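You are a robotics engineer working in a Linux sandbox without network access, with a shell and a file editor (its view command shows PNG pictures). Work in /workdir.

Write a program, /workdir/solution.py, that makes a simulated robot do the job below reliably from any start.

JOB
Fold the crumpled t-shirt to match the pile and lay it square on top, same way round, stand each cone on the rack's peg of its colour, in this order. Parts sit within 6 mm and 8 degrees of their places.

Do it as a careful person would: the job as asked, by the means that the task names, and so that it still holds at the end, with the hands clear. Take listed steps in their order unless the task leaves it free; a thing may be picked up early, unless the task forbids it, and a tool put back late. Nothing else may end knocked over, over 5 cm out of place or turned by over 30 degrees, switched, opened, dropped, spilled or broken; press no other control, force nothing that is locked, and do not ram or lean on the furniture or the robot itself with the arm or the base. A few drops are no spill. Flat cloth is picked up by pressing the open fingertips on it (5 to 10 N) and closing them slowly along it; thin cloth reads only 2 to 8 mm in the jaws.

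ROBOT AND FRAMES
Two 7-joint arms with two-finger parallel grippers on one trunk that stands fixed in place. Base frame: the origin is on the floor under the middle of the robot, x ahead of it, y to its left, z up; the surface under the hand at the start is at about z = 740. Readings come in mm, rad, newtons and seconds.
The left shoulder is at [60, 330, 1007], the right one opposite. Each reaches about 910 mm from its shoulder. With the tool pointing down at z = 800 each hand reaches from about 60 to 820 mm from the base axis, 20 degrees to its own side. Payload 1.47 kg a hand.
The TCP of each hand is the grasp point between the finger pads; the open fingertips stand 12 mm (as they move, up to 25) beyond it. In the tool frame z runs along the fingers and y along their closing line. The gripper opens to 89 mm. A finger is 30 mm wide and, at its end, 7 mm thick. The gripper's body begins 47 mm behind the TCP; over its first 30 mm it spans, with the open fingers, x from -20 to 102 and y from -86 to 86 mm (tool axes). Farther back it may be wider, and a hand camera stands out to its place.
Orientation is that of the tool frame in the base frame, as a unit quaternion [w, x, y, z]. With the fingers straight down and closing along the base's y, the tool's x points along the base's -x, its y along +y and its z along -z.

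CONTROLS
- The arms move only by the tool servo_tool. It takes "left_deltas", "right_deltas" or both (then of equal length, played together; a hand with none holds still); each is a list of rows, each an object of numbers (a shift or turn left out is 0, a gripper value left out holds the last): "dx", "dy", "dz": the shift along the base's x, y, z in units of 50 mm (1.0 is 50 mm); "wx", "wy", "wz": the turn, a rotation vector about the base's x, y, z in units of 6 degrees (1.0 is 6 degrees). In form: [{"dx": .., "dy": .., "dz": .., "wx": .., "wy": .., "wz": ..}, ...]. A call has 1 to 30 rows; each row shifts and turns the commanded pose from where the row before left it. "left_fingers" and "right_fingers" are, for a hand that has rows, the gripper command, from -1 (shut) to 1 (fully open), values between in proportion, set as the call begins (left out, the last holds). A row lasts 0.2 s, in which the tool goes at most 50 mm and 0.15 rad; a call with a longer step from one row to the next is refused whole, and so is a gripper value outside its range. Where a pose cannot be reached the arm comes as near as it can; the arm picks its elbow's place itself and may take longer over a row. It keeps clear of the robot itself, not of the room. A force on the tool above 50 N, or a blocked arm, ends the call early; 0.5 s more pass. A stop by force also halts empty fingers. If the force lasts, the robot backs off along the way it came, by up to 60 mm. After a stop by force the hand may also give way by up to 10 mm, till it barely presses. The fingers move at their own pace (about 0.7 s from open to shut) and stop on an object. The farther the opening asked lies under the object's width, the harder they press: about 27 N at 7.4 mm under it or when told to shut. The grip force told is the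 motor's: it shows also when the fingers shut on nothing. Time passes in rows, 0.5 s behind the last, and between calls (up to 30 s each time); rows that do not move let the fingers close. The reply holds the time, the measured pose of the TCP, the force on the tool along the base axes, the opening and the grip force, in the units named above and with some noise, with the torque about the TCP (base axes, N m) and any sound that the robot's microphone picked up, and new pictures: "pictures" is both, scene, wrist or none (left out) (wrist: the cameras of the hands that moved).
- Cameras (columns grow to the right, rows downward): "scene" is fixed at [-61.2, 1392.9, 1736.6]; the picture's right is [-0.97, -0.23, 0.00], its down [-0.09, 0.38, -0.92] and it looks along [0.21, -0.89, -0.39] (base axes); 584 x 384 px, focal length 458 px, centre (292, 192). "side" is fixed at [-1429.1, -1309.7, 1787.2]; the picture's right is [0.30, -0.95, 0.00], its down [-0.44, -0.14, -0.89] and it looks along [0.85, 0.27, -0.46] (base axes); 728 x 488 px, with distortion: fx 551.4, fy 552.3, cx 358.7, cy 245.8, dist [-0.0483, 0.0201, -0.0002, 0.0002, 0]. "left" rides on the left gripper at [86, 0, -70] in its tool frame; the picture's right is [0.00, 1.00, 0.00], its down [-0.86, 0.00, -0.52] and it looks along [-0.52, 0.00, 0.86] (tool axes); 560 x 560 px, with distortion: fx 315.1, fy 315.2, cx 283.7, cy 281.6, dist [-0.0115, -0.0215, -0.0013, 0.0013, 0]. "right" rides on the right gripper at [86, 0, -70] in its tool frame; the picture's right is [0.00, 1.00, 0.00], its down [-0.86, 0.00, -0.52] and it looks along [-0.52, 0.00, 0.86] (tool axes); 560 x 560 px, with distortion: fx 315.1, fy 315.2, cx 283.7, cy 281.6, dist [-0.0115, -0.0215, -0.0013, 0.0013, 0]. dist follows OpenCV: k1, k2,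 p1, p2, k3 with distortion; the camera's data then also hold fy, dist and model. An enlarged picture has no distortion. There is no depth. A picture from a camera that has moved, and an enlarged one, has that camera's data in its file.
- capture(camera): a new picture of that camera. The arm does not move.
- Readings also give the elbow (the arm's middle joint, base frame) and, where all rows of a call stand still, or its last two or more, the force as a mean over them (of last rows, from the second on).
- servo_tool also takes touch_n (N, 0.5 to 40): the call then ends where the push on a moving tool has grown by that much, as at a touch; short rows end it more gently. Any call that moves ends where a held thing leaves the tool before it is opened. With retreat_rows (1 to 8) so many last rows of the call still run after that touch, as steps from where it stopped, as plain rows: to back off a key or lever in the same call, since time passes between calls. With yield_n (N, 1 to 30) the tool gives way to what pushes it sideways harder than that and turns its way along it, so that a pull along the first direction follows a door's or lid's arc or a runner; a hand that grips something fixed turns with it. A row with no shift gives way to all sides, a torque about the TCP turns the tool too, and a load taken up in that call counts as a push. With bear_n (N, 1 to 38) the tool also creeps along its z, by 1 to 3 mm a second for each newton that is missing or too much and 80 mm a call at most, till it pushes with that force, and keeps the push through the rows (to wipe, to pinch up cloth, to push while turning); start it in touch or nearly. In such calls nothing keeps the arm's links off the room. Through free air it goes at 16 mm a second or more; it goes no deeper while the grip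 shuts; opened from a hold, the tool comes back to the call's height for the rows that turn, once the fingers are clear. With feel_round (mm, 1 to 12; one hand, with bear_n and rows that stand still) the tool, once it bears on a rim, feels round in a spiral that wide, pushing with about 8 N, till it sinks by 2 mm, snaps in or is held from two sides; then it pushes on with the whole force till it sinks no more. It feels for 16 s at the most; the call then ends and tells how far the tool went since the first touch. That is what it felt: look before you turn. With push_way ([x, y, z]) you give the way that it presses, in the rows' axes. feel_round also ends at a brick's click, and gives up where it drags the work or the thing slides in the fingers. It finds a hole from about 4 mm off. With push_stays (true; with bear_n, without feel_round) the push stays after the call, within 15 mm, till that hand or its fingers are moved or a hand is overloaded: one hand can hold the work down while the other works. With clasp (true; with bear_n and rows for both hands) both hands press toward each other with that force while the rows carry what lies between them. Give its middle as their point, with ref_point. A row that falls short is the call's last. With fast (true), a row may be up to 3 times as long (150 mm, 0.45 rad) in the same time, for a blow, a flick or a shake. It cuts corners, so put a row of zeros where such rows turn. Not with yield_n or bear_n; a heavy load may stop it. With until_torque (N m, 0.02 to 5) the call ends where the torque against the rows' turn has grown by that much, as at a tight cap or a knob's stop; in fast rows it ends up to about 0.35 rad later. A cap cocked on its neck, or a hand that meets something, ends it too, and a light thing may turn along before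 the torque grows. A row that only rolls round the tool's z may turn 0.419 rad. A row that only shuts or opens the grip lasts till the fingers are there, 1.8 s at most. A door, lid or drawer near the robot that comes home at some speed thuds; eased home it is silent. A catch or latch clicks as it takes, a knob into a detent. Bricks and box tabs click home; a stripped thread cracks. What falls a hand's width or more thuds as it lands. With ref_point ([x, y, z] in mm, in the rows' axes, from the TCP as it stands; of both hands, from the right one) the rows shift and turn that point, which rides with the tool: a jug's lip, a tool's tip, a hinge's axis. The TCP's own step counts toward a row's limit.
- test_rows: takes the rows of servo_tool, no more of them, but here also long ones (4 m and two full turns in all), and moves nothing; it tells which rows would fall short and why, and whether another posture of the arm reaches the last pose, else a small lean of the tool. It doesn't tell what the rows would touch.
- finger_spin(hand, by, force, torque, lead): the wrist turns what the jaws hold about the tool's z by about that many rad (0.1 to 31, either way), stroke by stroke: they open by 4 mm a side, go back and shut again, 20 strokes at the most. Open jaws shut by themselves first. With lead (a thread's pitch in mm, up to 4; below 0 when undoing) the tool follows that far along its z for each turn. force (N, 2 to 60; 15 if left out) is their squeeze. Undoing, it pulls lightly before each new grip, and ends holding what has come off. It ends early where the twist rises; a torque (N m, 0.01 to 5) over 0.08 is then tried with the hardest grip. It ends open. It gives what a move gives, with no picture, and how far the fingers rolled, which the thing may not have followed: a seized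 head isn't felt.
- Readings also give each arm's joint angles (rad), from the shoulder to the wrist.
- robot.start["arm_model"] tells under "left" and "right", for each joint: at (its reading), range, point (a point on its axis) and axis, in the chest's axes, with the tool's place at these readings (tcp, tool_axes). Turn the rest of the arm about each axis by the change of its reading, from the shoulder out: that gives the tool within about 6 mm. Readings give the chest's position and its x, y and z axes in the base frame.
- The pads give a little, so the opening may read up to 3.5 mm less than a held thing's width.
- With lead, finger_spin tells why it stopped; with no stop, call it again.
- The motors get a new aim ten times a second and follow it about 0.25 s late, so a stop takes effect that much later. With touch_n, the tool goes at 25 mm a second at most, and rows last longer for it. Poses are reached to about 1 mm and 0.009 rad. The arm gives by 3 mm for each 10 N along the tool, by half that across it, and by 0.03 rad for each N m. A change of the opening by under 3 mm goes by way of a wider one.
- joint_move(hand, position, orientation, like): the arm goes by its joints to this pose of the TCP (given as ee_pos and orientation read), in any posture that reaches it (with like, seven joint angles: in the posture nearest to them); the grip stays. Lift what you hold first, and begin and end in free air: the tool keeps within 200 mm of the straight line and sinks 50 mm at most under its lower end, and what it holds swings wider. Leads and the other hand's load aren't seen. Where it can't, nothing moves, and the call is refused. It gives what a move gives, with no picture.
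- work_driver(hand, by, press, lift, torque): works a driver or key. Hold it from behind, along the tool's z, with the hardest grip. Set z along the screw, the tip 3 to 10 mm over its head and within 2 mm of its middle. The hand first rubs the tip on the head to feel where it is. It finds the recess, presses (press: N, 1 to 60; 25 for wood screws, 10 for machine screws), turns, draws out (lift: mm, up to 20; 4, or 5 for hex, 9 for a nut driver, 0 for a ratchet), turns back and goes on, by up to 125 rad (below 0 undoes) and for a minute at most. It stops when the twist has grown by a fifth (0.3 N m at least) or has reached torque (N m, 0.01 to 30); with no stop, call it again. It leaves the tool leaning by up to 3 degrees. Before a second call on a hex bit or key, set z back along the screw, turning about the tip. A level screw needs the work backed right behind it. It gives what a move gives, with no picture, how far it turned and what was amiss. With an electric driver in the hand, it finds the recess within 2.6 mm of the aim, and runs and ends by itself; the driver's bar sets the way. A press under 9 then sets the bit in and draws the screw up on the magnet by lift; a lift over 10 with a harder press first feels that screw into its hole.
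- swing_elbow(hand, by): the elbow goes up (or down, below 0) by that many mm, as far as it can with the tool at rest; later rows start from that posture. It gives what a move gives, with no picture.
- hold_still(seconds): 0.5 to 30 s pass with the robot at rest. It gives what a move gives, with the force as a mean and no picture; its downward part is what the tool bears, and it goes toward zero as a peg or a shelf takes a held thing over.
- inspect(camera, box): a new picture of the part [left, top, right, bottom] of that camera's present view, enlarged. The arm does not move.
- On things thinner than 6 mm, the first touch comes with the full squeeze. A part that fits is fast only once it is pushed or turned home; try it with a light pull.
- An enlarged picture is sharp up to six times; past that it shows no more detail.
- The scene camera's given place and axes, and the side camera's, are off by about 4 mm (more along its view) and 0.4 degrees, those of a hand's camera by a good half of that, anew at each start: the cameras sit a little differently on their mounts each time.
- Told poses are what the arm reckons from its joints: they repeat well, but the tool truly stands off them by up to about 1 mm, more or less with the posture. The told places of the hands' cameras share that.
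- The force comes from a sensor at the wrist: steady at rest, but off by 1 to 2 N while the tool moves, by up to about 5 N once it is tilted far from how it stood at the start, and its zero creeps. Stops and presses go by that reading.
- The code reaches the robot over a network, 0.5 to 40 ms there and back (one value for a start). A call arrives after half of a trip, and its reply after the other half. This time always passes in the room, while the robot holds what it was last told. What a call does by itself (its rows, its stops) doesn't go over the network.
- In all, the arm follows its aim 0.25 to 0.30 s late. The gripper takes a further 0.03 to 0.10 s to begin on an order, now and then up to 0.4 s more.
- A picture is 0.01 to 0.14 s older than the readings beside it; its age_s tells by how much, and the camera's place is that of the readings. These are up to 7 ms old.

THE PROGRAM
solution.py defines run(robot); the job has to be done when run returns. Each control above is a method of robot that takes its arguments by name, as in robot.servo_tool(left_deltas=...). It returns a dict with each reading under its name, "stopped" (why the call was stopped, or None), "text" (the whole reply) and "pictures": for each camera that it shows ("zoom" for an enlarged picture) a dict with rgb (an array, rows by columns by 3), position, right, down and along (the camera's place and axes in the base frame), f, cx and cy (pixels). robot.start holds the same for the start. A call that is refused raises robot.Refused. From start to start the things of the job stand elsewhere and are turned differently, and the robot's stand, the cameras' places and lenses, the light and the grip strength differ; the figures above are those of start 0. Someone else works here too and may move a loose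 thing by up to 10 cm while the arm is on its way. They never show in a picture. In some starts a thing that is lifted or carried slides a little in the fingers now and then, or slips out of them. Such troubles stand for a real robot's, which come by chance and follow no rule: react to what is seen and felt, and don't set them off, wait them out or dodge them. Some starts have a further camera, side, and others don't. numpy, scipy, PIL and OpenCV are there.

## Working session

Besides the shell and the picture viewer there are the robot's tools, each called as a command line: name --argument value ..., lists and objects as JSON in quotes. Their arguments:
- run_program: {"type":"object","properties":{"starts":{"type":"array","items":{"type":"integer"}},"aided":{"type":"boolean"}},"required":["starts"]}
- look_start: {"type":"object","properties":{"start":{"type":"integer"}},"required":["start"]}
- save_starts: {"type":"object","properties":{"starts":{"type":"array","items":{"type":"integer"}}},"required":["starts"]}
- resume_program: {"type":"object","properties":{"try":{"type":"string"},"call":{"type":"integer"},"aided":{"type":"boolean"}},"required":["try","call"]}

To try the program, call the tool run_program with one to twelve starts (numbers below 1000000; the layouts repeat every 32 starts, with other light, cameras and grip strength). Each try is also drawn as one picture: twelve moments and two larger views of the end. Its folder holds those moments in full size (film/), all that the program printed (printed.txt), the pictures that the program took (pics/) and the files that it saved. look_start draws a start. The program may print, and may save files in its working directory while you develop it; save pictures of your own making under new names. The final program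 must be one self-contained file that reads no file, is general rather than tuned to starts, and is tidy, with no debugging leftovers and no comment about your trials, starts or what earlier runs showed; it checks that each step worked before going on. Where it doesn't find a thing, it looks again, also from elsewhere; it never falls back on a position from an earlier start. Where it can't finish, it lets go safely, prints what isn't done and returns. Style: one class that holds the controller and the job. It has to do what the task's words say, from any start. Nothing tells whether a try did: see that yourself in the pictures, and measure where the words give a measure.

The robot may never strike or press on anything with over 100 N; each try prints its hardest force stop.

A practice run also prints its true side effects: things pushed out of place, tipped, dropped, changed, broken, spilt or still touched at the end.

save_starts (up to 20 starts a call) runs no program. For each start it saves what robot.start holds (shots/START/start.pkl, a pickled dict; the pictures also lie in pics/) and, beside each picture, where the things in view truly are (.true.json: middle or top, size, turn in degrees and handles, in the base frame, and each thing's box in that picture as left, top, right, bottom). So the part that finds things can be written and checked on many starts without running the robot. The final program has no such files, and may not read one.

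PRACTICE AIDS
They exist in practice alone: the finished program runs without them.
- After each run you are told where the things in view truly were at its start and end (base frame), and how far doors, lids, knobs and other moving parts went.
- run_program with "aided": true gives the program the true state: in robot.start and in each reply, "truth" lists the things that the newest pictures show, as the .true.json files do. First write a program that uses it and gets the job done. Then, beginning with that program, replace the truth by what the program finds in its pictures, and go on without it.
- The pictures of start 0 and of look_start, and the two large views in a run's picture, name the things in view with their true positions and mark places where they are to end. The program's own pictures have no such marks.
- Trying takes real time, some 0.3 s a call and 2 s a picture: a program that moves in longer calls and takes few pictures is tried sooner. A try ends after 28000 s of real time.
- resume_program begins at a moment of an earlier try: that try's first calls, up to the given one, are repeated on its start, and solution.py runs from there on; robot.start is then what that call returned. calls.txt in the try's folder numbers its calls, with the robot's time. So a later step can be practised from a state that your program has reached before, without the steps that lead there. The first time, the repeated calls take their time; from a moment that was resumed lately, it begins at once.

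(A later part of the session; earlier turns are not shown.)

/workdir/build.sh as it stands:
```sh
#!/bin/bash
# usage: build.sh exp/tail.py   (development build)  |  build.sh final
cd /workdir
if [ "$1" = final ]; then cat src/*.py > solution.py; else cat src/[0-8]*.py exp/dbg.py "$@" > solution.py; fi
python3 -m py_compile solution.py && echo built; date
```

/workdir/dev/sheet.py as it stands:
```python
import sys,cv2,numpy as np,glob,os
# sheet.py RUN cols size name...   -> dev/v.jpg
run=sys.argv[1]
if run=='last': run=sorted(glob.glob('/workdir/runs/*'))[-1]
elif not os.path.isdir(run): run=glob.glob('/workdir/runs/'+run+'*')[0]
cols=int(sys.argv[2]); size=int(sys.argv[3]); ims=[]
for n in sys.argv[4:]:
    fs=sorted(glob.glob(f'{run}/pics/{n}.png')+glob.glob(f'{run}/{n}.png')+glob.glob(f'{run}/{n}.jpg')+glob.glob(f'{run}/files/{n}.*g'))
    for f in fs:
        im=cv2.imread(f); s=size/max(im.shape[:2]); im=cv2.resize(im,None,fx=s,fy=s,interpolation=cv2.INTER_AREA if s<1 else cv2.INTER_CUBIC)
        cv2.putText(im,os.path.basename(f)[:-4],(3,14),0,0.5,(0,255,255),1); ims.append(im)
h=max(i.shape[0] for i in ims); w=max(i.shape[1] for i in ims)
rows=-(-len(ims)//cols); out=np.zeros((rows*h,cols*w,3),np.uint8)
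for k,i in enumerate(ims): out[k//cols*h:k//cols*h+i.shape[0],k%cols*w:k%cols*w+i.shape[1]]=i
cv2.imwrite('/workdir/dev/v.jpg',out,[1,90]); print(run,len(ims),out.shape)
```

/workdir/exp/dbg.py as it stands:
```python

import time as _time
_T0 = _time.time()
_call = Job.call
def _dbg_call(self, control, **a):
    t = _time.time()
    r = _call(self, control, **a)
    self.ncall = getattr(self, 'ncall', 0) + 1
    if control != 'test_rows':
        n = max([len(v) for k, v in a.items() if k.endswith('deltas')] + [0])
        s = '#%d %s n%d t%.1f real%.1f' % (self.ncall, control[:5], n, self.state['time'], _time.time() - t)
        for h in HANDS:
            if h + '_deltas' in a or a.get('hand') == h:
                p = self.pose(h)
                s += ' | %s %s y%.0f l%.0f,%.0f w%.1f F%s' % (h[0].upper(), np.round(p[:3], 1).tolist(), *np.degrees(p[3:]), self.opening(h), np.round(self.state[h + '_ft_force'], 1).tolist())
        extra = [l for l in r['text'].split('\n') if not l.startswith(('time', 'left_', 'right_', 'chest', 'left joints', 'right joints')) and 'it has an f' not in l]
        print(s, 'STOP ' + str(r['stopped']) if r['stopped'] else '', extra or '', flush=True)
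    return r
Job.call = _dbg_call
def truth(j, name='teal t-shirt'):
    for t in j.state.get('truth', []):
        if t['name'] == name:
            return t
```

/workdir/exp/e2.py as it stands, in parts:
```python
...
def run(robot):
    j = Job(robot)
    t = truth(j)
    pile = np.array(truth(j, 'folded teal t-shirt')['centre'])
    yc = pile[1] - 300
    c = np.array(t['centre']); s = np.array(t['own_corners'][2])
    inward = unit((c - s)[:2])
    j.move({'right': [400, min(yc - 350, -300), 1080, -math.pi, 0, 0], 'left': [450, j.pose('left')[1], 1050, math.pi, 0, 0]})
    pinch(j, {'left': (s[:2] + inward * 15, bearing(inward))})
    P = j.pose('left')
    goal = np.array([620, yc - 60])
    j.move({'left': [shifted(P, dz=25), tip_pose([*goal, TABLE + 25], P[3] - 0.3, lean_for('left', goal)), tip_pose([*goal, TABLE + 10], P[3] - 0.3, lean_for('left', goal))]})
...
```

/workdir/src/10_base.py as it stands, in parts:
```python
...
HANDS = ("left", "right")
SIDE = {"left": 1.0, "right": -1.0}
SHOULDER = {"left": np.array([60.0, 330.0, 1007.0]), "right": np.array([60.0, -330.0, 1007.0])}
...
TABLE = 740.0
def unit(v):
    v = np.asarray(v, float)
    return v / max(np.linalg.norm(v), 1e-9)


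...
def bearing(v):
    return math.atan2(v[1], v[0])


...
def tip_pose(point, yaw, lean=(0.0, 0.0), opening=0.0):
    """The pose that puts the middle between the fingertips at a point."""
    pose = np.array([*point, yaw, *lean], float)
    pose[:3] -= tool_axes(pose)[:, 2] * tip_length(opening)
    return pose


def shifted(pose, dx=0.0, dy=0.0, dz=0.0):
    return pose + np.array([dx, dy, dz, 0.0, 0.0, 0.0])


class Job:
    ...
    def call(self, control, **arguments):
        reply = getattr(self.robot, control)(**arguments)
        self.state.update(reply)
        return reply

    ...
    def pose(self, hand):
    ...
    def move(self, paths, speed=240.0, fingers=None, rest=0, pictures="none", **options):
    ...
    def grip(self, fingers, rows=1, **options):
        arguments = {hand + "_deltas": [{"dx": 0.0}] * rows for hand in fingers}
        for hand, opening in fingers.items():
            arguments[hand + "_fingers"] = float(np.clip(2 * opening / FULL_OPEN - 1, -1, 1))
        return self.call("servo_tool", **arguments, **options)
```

View /workdir/dev/v.jpg

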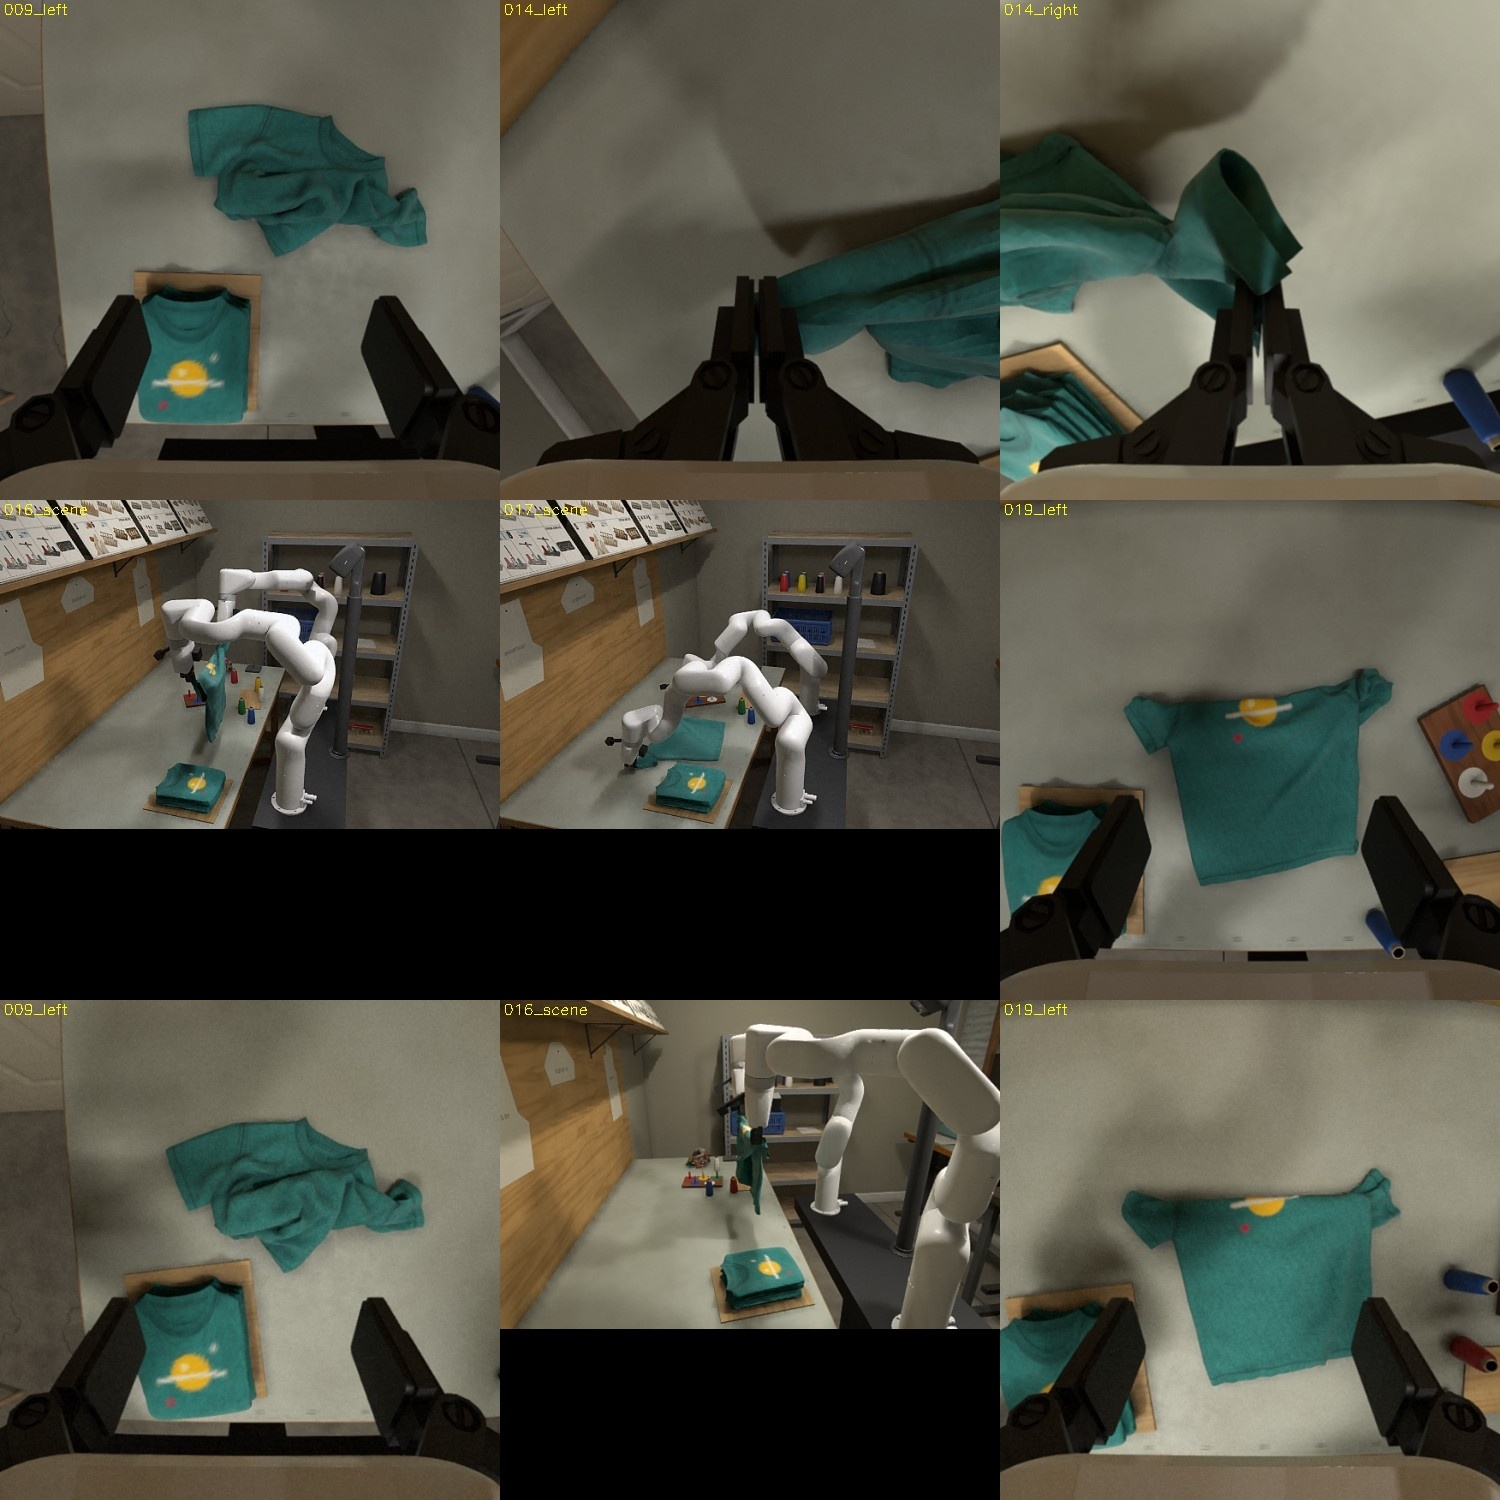

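```bash
cd /workdir
cat > dev/layouts.py <<'E'
import json,glob,numpy as np
def things(s):
    th={}
    for f in glob.glob(f'/workdir/shots/{s}/pics/*.true.json'):
        for t in json.load(open(f))['things']: th[(t['name'],tuple(t['centre']))]=t
    return list(th.values())
def get(s,n): return [t for t in things(s) if t['name']==n]
E
cat > dev/space.py <<'E'
import numpy as np,cv2,sys
sys.path.insert(0,'dev'); from layouts import *
from scipy import ndimage
def px(p): p=np.array(p,float); return np.stack([(900-p[...,1])/4,(1100-p[...,0])/4],-1)
def rect(t):
    a=np.radians(t['yaw']);u=np.array([np.cos(a),np.sin(a)]);v=np.array([-u[1],u[0]]);c=np.array(t['centre'][:2]);s=t['size']
    return np.array([c+i*u*s[0]/2+j*v*s[1]/2 for i,j in[(1,1),(1,-1),(-1,-1),(-1,1)]])
half=[(0,55),(25,140),(110,222),(170,170),(150,140),(400,140)]
poly=np.array([(a-200,b) for a,b in half]+[(a-200,-b) for a,b in half[::-1]],float)
ims=[]
for s in range(32):
    im=np.full((260,450,3),255,np.uint8); ob=np.zeros((260,450),np.uint8)
    tb=get(s,'thread board')[0]; b=get(s,'t-shirt board')
    if not b:
        h=get(s,'teal t-shirt')[0]['centre']; f=get(s,'folded teal t-shirt')
        b=[dict(centre=f[0]['centre'] if f else [h[0]-300,h[1]-60],yaw=-90,size=[220,260])]
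    edge=round((tb['centre'][0]-17)/50)*50+17-150
    for t in b+get(s,'peg rack')+[tb]:
        cv2.fillPoly(ob,[px(rect(t)).astype(np.int32)],1 if t is not tb else 0); cv2.polylines(im,[px(rect(t)).astype(np.int32)],True,(0,0,0))
    for t in get(s,'batch thread cone'):
        for o in(ob,im): cv2.circle(o,tuple(px(t['centre'][:2]).astype(int)),5 if t['tilt']<45 else 11,1,-1)
    cv2.line(im,(0,int((1100-edge)/4)),(450,int((1100-edge)/4)),(0,0,0))
    D=ndimage.distance_transform_edt(ob==0)*4
    out=[]
    for ang,col in[(0,(0,0,255)),(90,(0,160,0)),(-90,(255,0,0))]:
        a=np.radians(ang);R=np.array([[np.cos(a),-np.sin(a)],[np.sin(a),np.cos(a)]]);P=poly@R.T
        Q=np.concatenate([np.linspace(P[i],P[(i+1)%len(P)],8) for i in range(len(P))]);best=(-1,)
        for x in range(int(edge+10-P[:,0].min()),int(770-P[:,0].max()),10):
            for y in range(-400,400,10):
                q=px(Q+[x,y]).astype(int);d=D[q[:,1],q[:,0]].min()
                if d>best[0]: best=(d,x,y)
        out.append((ang,round(best[0]),*best[1:]))
        if len(best)>1 and ang!=-90: cv2.polylines(im,[px(P+best[1:]).astype(np.int32)],True,col)
    for y in(330,-330): cv2.circle(im,tuple(px([60,y]).astype(int)),180,(200,200,200))
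    cv2.putText(im,str(s),(3,20),0,0.7,(0,0,0),2); ims.append(im[40:,30:])
    print(s,edge,out)
cv2.imwrite('dev/v.jpg',np.vstack([np.hstack(ims[i*4:i*4+4]) for i in range(8)]))
E
python3 dev/space.py
```

```text
0 217 [(0, 45, 567, -10), (90, 39, 539, 20), (-90, 28, 499, 30)]
1 167 [(0, 74, 567, 70), (90, 60, 539, 100), (-90, 59, 539, 100)]
2 217 [(0, 37, 427, -70), (90, 51, 539, -70), (-90, 39, 469, -60)]
3 267 [(0, 37, 477, -120), (90, 32, 539, -20), (-90, 28, 539, -50)]
4 217 [(0, 53, 547, -270), (90, 59, 539, -260), (-90, 50, 539, -250)]
5 267 [(0, 48, 567, 40), (90, 64, 519, 50), (-90, 60, 499, 60)]
6 267 [(0, 40, 567, -220), (90, 33, 539, -200), (-90, 22, 499, -190)]
7 217 [(0, 32, 427, -40), (90, 18, 479, -70), (-90, 13, 449, -60)]
8 267 [(0, 68, 557, -50), (90, 76, 539, -50), (-90, 67, 509, -40)]
9 167 [(0, 48, 517, -210), (90, 34, 399, -200), (-90, 32, 519, -170)]
10 167 [(0, 52, 547, 60), (90, 58, 539, 70), (-90, 43, 539, 80)]
11 167 [(0, 50, 507, 80), (90, 56, 449, 100), (-90, 51, 509, 100)]
12 217 [(0, 52, 427, 100), (90, 44, 449, 130), (-90, 36, 449, 140)]
13 217 [(0, 41, 567, -260), (90, 38, 539, -240), (-90, 31, 539, -230)]
14 217 [(0, 91, 557, -10), (90, 80, 539, 10), (-90, 84, 539, 20)]
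15 267 [(0, 25, 567, -220), (90, 13, 499, -200), (-90, 17, 539, -190)]
16 267 [(0, 38, 547, -10), (90, 37, 539, -10), (-90, 38, 539, 10)]
17 267 [(0, 37, 567, -20), (90, 48, 539, 0), (-90, 36, 499, 10)]
18 267 [(0, 11, 507, -180), (90, 4, 509, -150), (-90, 0, 499, -400)]
19 167 [(0, 82, 567, -90), (90, 64, 539, -50), (-90, 84, 539, -60)]
20 267 [(0, 23, 567, -240), (90, 12, 539, -90), (-90, 20, 539, -90)]
21 217 [(0, 24, 557, -130), (90, 9, 539, -90), (-90, 0, 449, -400)]
22 217 [(0, 52, 527, -60), (90, 51, 449, -40), (-90, 40, 449, -30)]
23 267 [(0, 28, 477, -30), (90, 4, 499, -20), (-90, 0, 499, -400)]
24 317 [(0, 24, 557, -100), (90, -1), (-90, -1)]
25 217 [(0, 25, 527, -320), (90, 24, 459, -50), (-90, 23, 469, -50)]
26 267 [(0, 39, 507, -10), (90, 34, 499, 20), (-90, 23, 529, 30)]
27 217 [(0, 62, 427, 130), (90, 64, 449, 140), (-90, 65, 479, 140)]
28 217 [(0, 79, 567, 120), (90, 76, 539, 140), (-90, 72, 539, 150)]
29 317 [(0, 23, 567, -180), (90, -1), (-90, -1)]
30 167 [(0, 36, 377, 210), (90, 30, 539, -60), (-90, 36, 539, -100)]
31 217 [(0, 43, 427, -60), (90, 34, 449, -30), (-90, 56, 539, -20)]
```

View /workdir/dev/v.jpg

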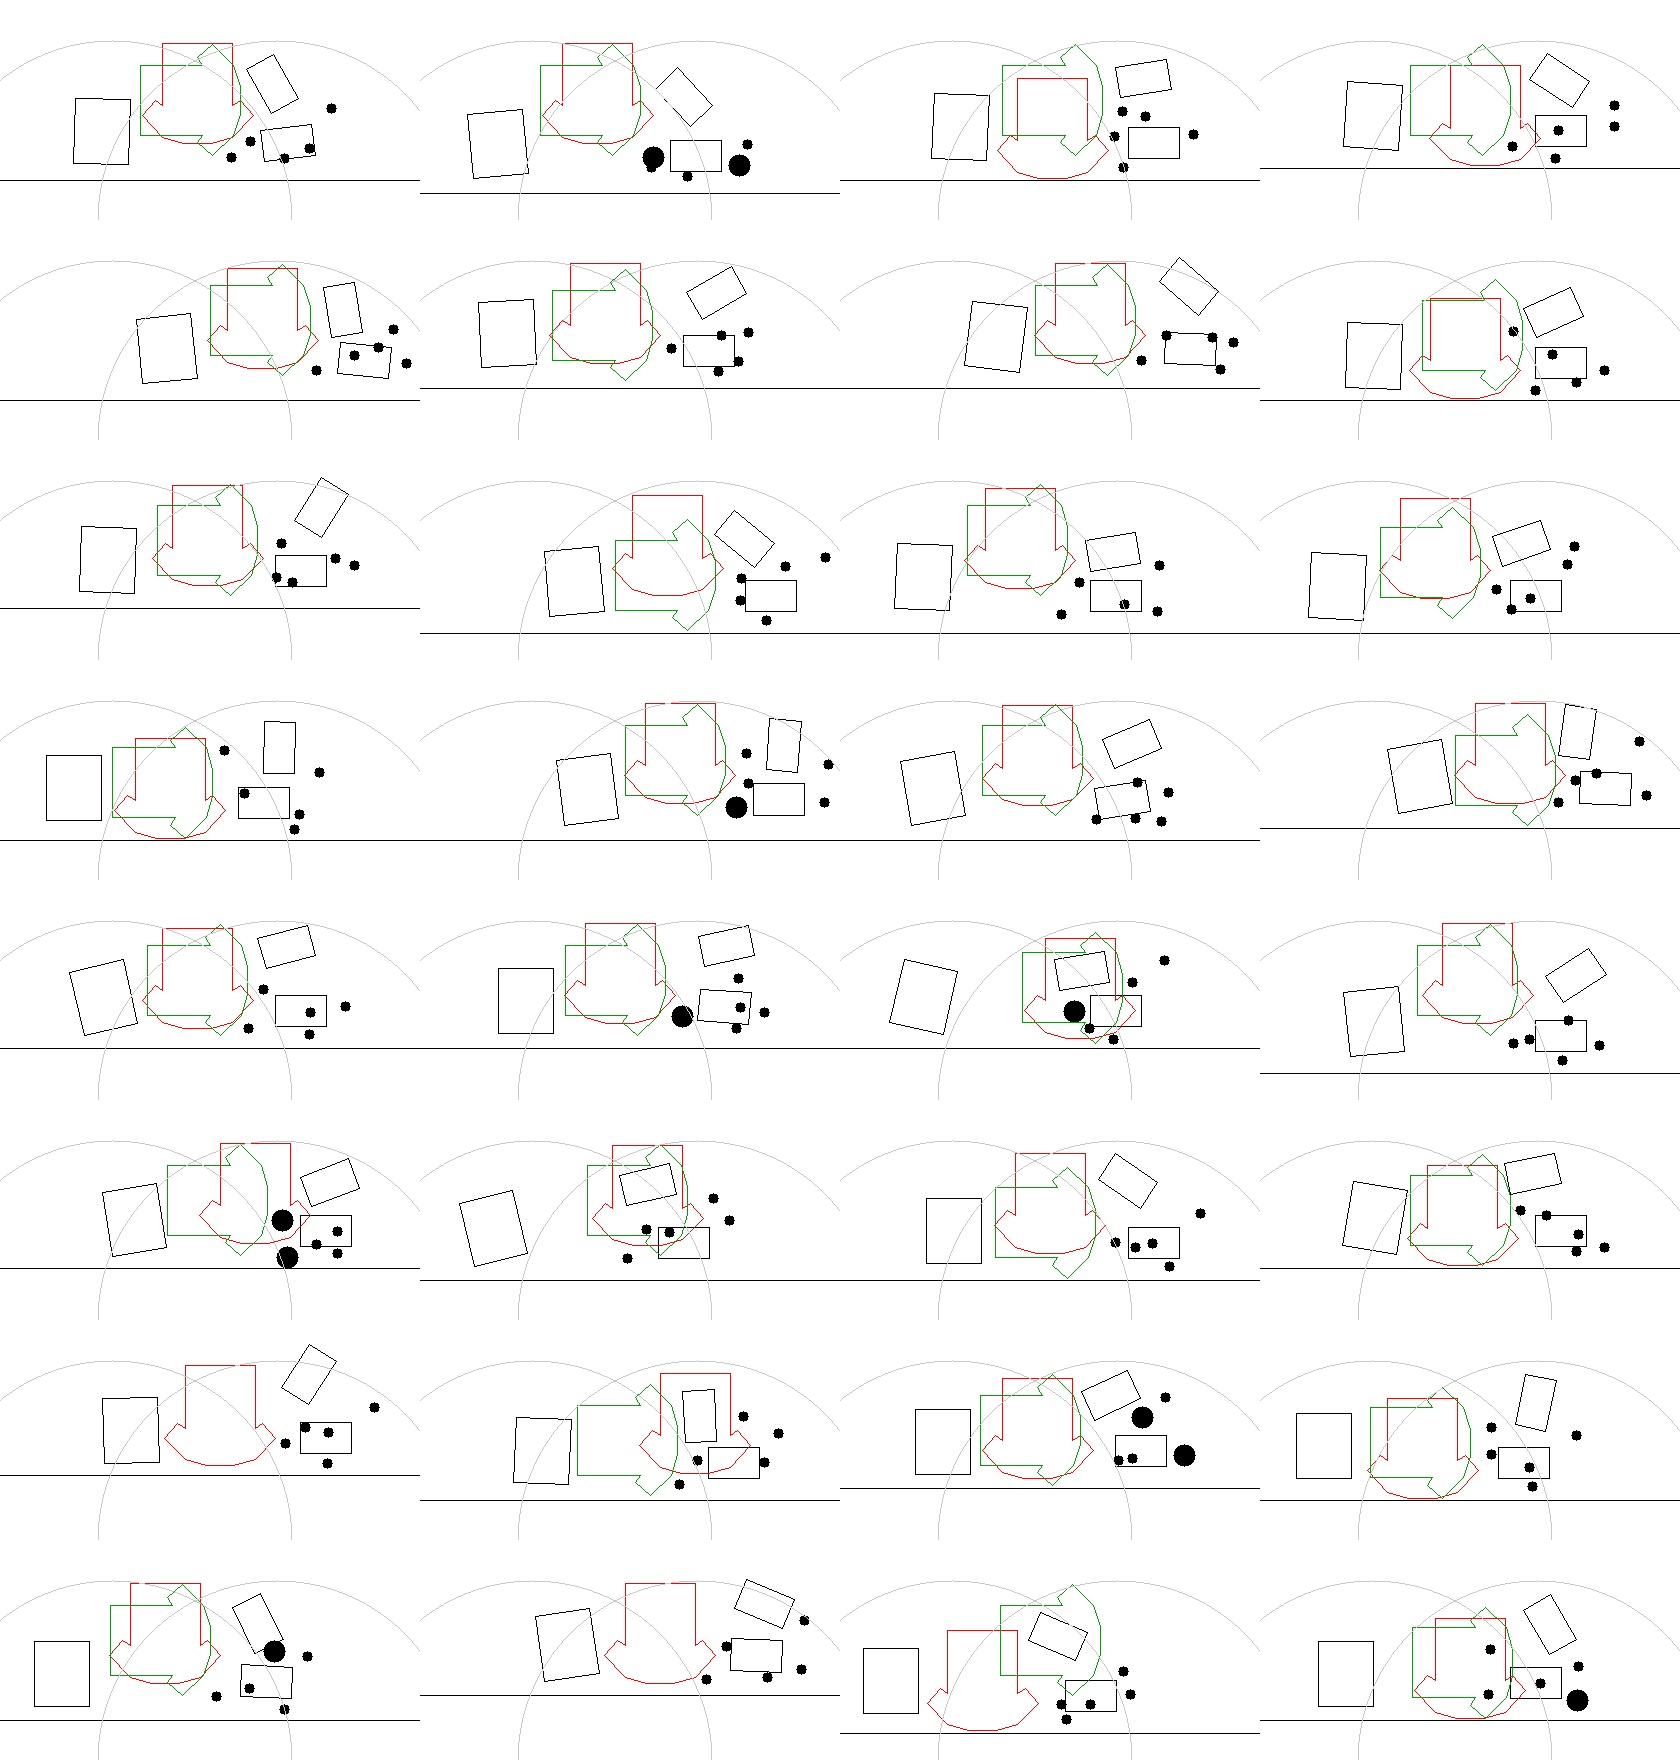

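```bash
cd /workdir; cat > src/20_cam.py <<'E'
    # ---- cameras ----

    @staticmethod
    def project(picture, points):
        """The pixels at which a picture shows points of the base frame."""
        ray = np.asarray(points, float) - picture["position"]
        depth = np.maximum(ray @ picture["along"], 1e-3)
        x, y = ray @ picture["right"] / depth, ray @ picture["down"] / depth
        if "dist" in picture:
            k1, k2, p1, p2, k3 = picture["dist"]
            r2 = np.minimum(x * x + y * y, 2.2)
            gain = 1 + r2 * (k1 + r2 * (k2 + r2 * k3))
            x, y = (x * gain + 2 * p1 * x * y + p2 * (r2 + 2 * x * x),
                    y * gain + 2 * p2 * x * y + p1 * (r2 + 2 * y * y))
        return np.stack([picture["cx"] + picture["f"] * x - 0.5,
                         picture["cy"] + picture.get("fy", picture["f"]) * y - 0.5], -1)

    @staticmethod
    def rays(picture, pixels):
        """The directions in the base frame in which pixels look."""
        pixels = np.asarray(pixels, float)
        flat = pixels.reshape(-1, 1, 2) + 0.5
        lens = np.array([[picture["f"], 0, picture["cx"]], [0, picture.get("fy", picture["f"]), picture["cy"]], [0, 0, 1]])
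        xy = cv2.undistortPoints(flat, lens, np.asarray(picture.get("dist", np.zeros(5)), float)).reshape(pixels.shape)
        rays = xy[..., :1] * picture["right"] + xy[..., 1:] * picture["down"] + picture["along"]
        return rays / np.linalg.norm(rays, axis=-1, keepdims=True)

    def on_plane(self, picture, pixels, z):
        rays = self.rays(picture, pixels)
        return picture["position"] + rays * ((z - picture["position"][2]) / rays[..., 2:])

    def top_view(self, picture, centre, half, z, step=1.0):
        """The picture laid on a level plane, rows running along x and columns along y."""
        offsets = np.arange(-half, half, step)
        x, y = np.meshgrid(centre[0] + offsets, centre[1] + offsets, indexing="ij")
        pixels = self.project(picture, np.dstack([x, y, np.full_like(x, z)])).astype(np.float32)
        return cv2.remap(picture["rgb"], pixels[..., 0], pixels[..., 1], cv2.INTER_LINEAR)

E
cat > exp/common.py <<'E'
import pickle
def near_yaw(j, hand, yaw, p, period=math.pi):
    mid = bearing(np.array(p[:2]) - SHOULDER[hand][:2]) + SIDE[hand] * math.pi
    return mid + (yaw - mid + period / 2) % period - period / 2

def lean_for(hand, p):
    v = np.array(p[:2]) - SHOULDER[hand][:2]
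    return unit(v) * float(np.clip((np.linalg.norm(v) - 680) / 220, 0, 0.8))

def pinch(j, spots, w=40, bear=False, extra=None, z=4, high=900):
    P = {h: tip_pose([*p, TABLE + z], near_yaw(j, h, a + math.pi / 2, p), lean_for(h, p) + (extra[h] if extra else 0), w) for h, (p, a) in spots.items()}
    j.move({h: [np.r_[P[h][:2], high, P[h][3:]], P[h]] for h in P}, fingers={h: w for h in P})
    j.grip({h: w for h in P}, rows=1, bear_n=7)
    if bear:
        j.grip({h: 0 for h in P}, rows=3, bear_n=7)
    else:
        j.grip({h: 0 for h in P}, rows=1)

def park(j, hand, yc):
    return [380, yc + SIDE[hand] * 380, 1050, SIDE[hand] * math.pi, 0, 0]

def look(j, x, y, name, z=744):
    hand = 'left' if y > -60 else 'right'
    other = 'right' if hand == 'left' else 'left'
    up = {h: shifted(j.pose(h), dz=max(0, 880 - j.pose(h)[2])) for h in HANDS}
    j.move({hand: [up[hand], [x - 64, y, 1190, SIDE[hand] * math.pi, 0.27, 0]], other: [up[other], park(j, other, y)]}, fingers={hand: 89})
    pic = j.call('inspect', camera=hand, box=[105, 0, 455, 350])['pictures']['zoom']
    cv2.imwrite(name + '.png', j.top_view(pic, (x, y), 300, z)[::-1, ::-1, ::-1])
    t = truth(j)
    print(name, (x, y), t and {k: t[k] for k in ('own_corners', 'neck', 'lies_open', 'top_z')})
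    return t

def corridor(j):
    T = j.state['truth']
    pile = [t for t in T if t['name'] == 'folded teal t-shirt'][0]
    right = max([t['centre'][1] + 25 for t in T if 'cone' in t['name']] + [t['centre'][1] + 90 for t in T if 'rack' in t['name']])
    tb = truth(j, 'thread board')
    return (pile['centre'][1] - 115 + right) / 2, tb['centre'][0] - 150, max([t for t in T if t['name'] == 'folded teal t-shirt'], key=lambda t: t['centre'][2])
E
cat > exp/e3.py <<'E'
def run(robot):
    j = Job(robot)
    t = truth(j)
    yc, edge, pile = corridor(j)
    var = {755: 0, 686: 1, 720: 2, 712: 3, 753: 4, 648: 5}[int(t['centre'][0])]
    print('variant', var, yc, edge)
    bear = var in (4, 5)
    c = np.array(t['centre']); s = np.array(t['own_corners'][2])
    inward = unit((c - s)[:2])
    j.move({'right': park(j, 'right', yc), 'left': [450, j.pose('left')[1], 1050, math.pi, 0, 0]})
    pinch(j, {'left': (s[:2] + inward * 15, bearing(inward))}, bear=bear)
    P = j.pose('left')
    goal = np.array([edge + 400, yc - 60])
    j.move({'left': [shifted(P, dz=25), tip_pose([*goal, TABLE + 25], P[3] - 0.3, lean_for('left', goal)), tip_pose([*goal, TABLE + 10], P[3] - 0.3, lean_for('left', goal))]})
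    j.grip({'left': 40})
    t = look(j, edge + 420, yc + 100, 'a_drag')
    c = np.array(t['centre']); a = np.array(t['own_corners'][2]); b = np.array(t['own_corners'][3])
    ia = unit((c - a)[:2]); ib = unit((c - b)[:2])
    j.move({'left': [560, yc + 250, 1000, math.pi, 0, 0], 'right': [450, yc - 200, 1000, -math.pi, 0, 0]})
    pinch(j, {'right': (a[:2] + ia * 15, bearing(ia)), 'left': (b[:2] + ib * 15, bearing(ib))}, bear=bear)
    def both(x, z, span, lean=0.0, inw=0.3):
        out = {}
        for h in HANDS:
            p = [x, yc + SIDE[h] * span / 2, z]
            out[h] = tip_pose(p, SIDE[h] * math.pi, lean_for(h, p) + (lean, -SIDE[h] * inw))
        return out
    def go(w, **k):
        return j.move({h: [q[h] for q in w] for h in HANDS}, **k)
    go([{h: shifted(j.pose(h), dz=150) for h in HANDS}, both(edge + 200, 1110, 380), both(edge + 60, 1090, 405), both(edge + 60, 1030, 405), both(edge + 420, 790, 405, 0.2), both(edge + 450, 752, 405, 0.2)])
    j.grip({h: 40 for h in HANDS})
    t = look(j, edge + 300, yc, 'b_lay1')
    hem = sorted([np.array(k[:2]) for k in t['own_corners'][:2]], key=lambda p: -p[1])
    v = unit(hem[0] - hem[1]); u = np.array([v[1], -v[0]])
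    j.move({'left': [400, yc + 200, 1000, math.pi, 0, 0], 'right': [400, yc - 200, 1000, -math.pi, 0, 0]})
    pinch(j, {'left': (hem[0] - v * 10 + u * 18, bearing(v)), 'right': (hem[1] + v * 10 + u * 18, bearing(v))}, bear=bear)
    W = 250
    go([both(edge + 230, 900, W - 15, inw=0.1), both(edge + 200, 1190, W - 10, 0.3, 0.1), both(edge + 20, 1190, W, 0.3, 0.1)], rest=2, pictures='scene')
    print(truth(j))
    go([both(edge + 30, 1110, W, 0.3, 0.1), both(edge + 420, 800, W, 0.1, 0.1), both(edge + 480, 765, W, 0.0, 0.1), both(edge + 485, 748, W, 0.0, 0.1)])
    if var in (1, 3, 5):
        go([both(edge + 485, 785, W - 30, 0, 0.15), both(edge + 485, 790, 170, 0, 0.3), both(edge + 485, 760, 120, 0, 0.4)], speed=120)
    j.grip({h: 30 for h in HANDS})
    t = look(j, edge + 290, yc, 'c_lay2')
    n = np.array(t['neck'][:2])
    hem = sorted([np.array(k[:2]) for k in t['own_corners'][:2]], key=lambda p: -p[1])
    slv = sorted([np.array(k[:2]) for k in t['own_corners'][2:]], key=lambda p: -p[1])
    u = unit((hem[0] + hem[1]) / 2 - n); v = np.array([-u[1], u[0]])
    def fold(hand, p, a):
        sg = SIDE[hand]
        r = (p - n) @ v * sg - 90
        pinch(j, {hand: (p, a)}, bear=bear, high=850)
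        P = j.pose(hand)
        path = []
        for ang in (0.8, 1.57, 2.35, 3.14):
            q = p - v * sg * r * (1 - math.cos(ang))
            path.append(tip_pose([*q, TABLE + 14 + 0.7 * r * math.sin(ang)], P[3], lean_for(hand, q)))
        j.move({hand: path}, speed=150)
        j.grip({hand: 30})
        j.move({hand: [shifted(j.pose(hand), dz=80), [450, yc + sg * 230, 950, sg * math.pi, 0, 0]]})
    j.move({'left': [450, yc + 230, 950, math.pi, 0, 0], 'right': [450, yc - 230, 950, -math.pi, 0, 0]})
    for k, h in enumerate(HANDS):
        fold(h, slv[k] - v * SIDE[h] * 22 + u * 5, bearing(v))
    t = look(j, edge + 290, yc, 'd_sleeves')
    if var not in (1, 3, 5):
        j.move({'left': [450, yc + 230, 950, math.pi, 0, 0], 'right': [450, yc - 230, 950, -math.pi, 0, 0]})
        for k, h in enumerate(HANDS):
            fold(h, hem[k] - v * SIDE[h] * 8 - u * 30, bearing(v))
        t = look(j, edge + 290, yc, 'e_flaps')
E
./build.sh exp/common.py exp/e3.py
```

```text
built
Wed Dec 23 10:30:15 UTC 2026
```

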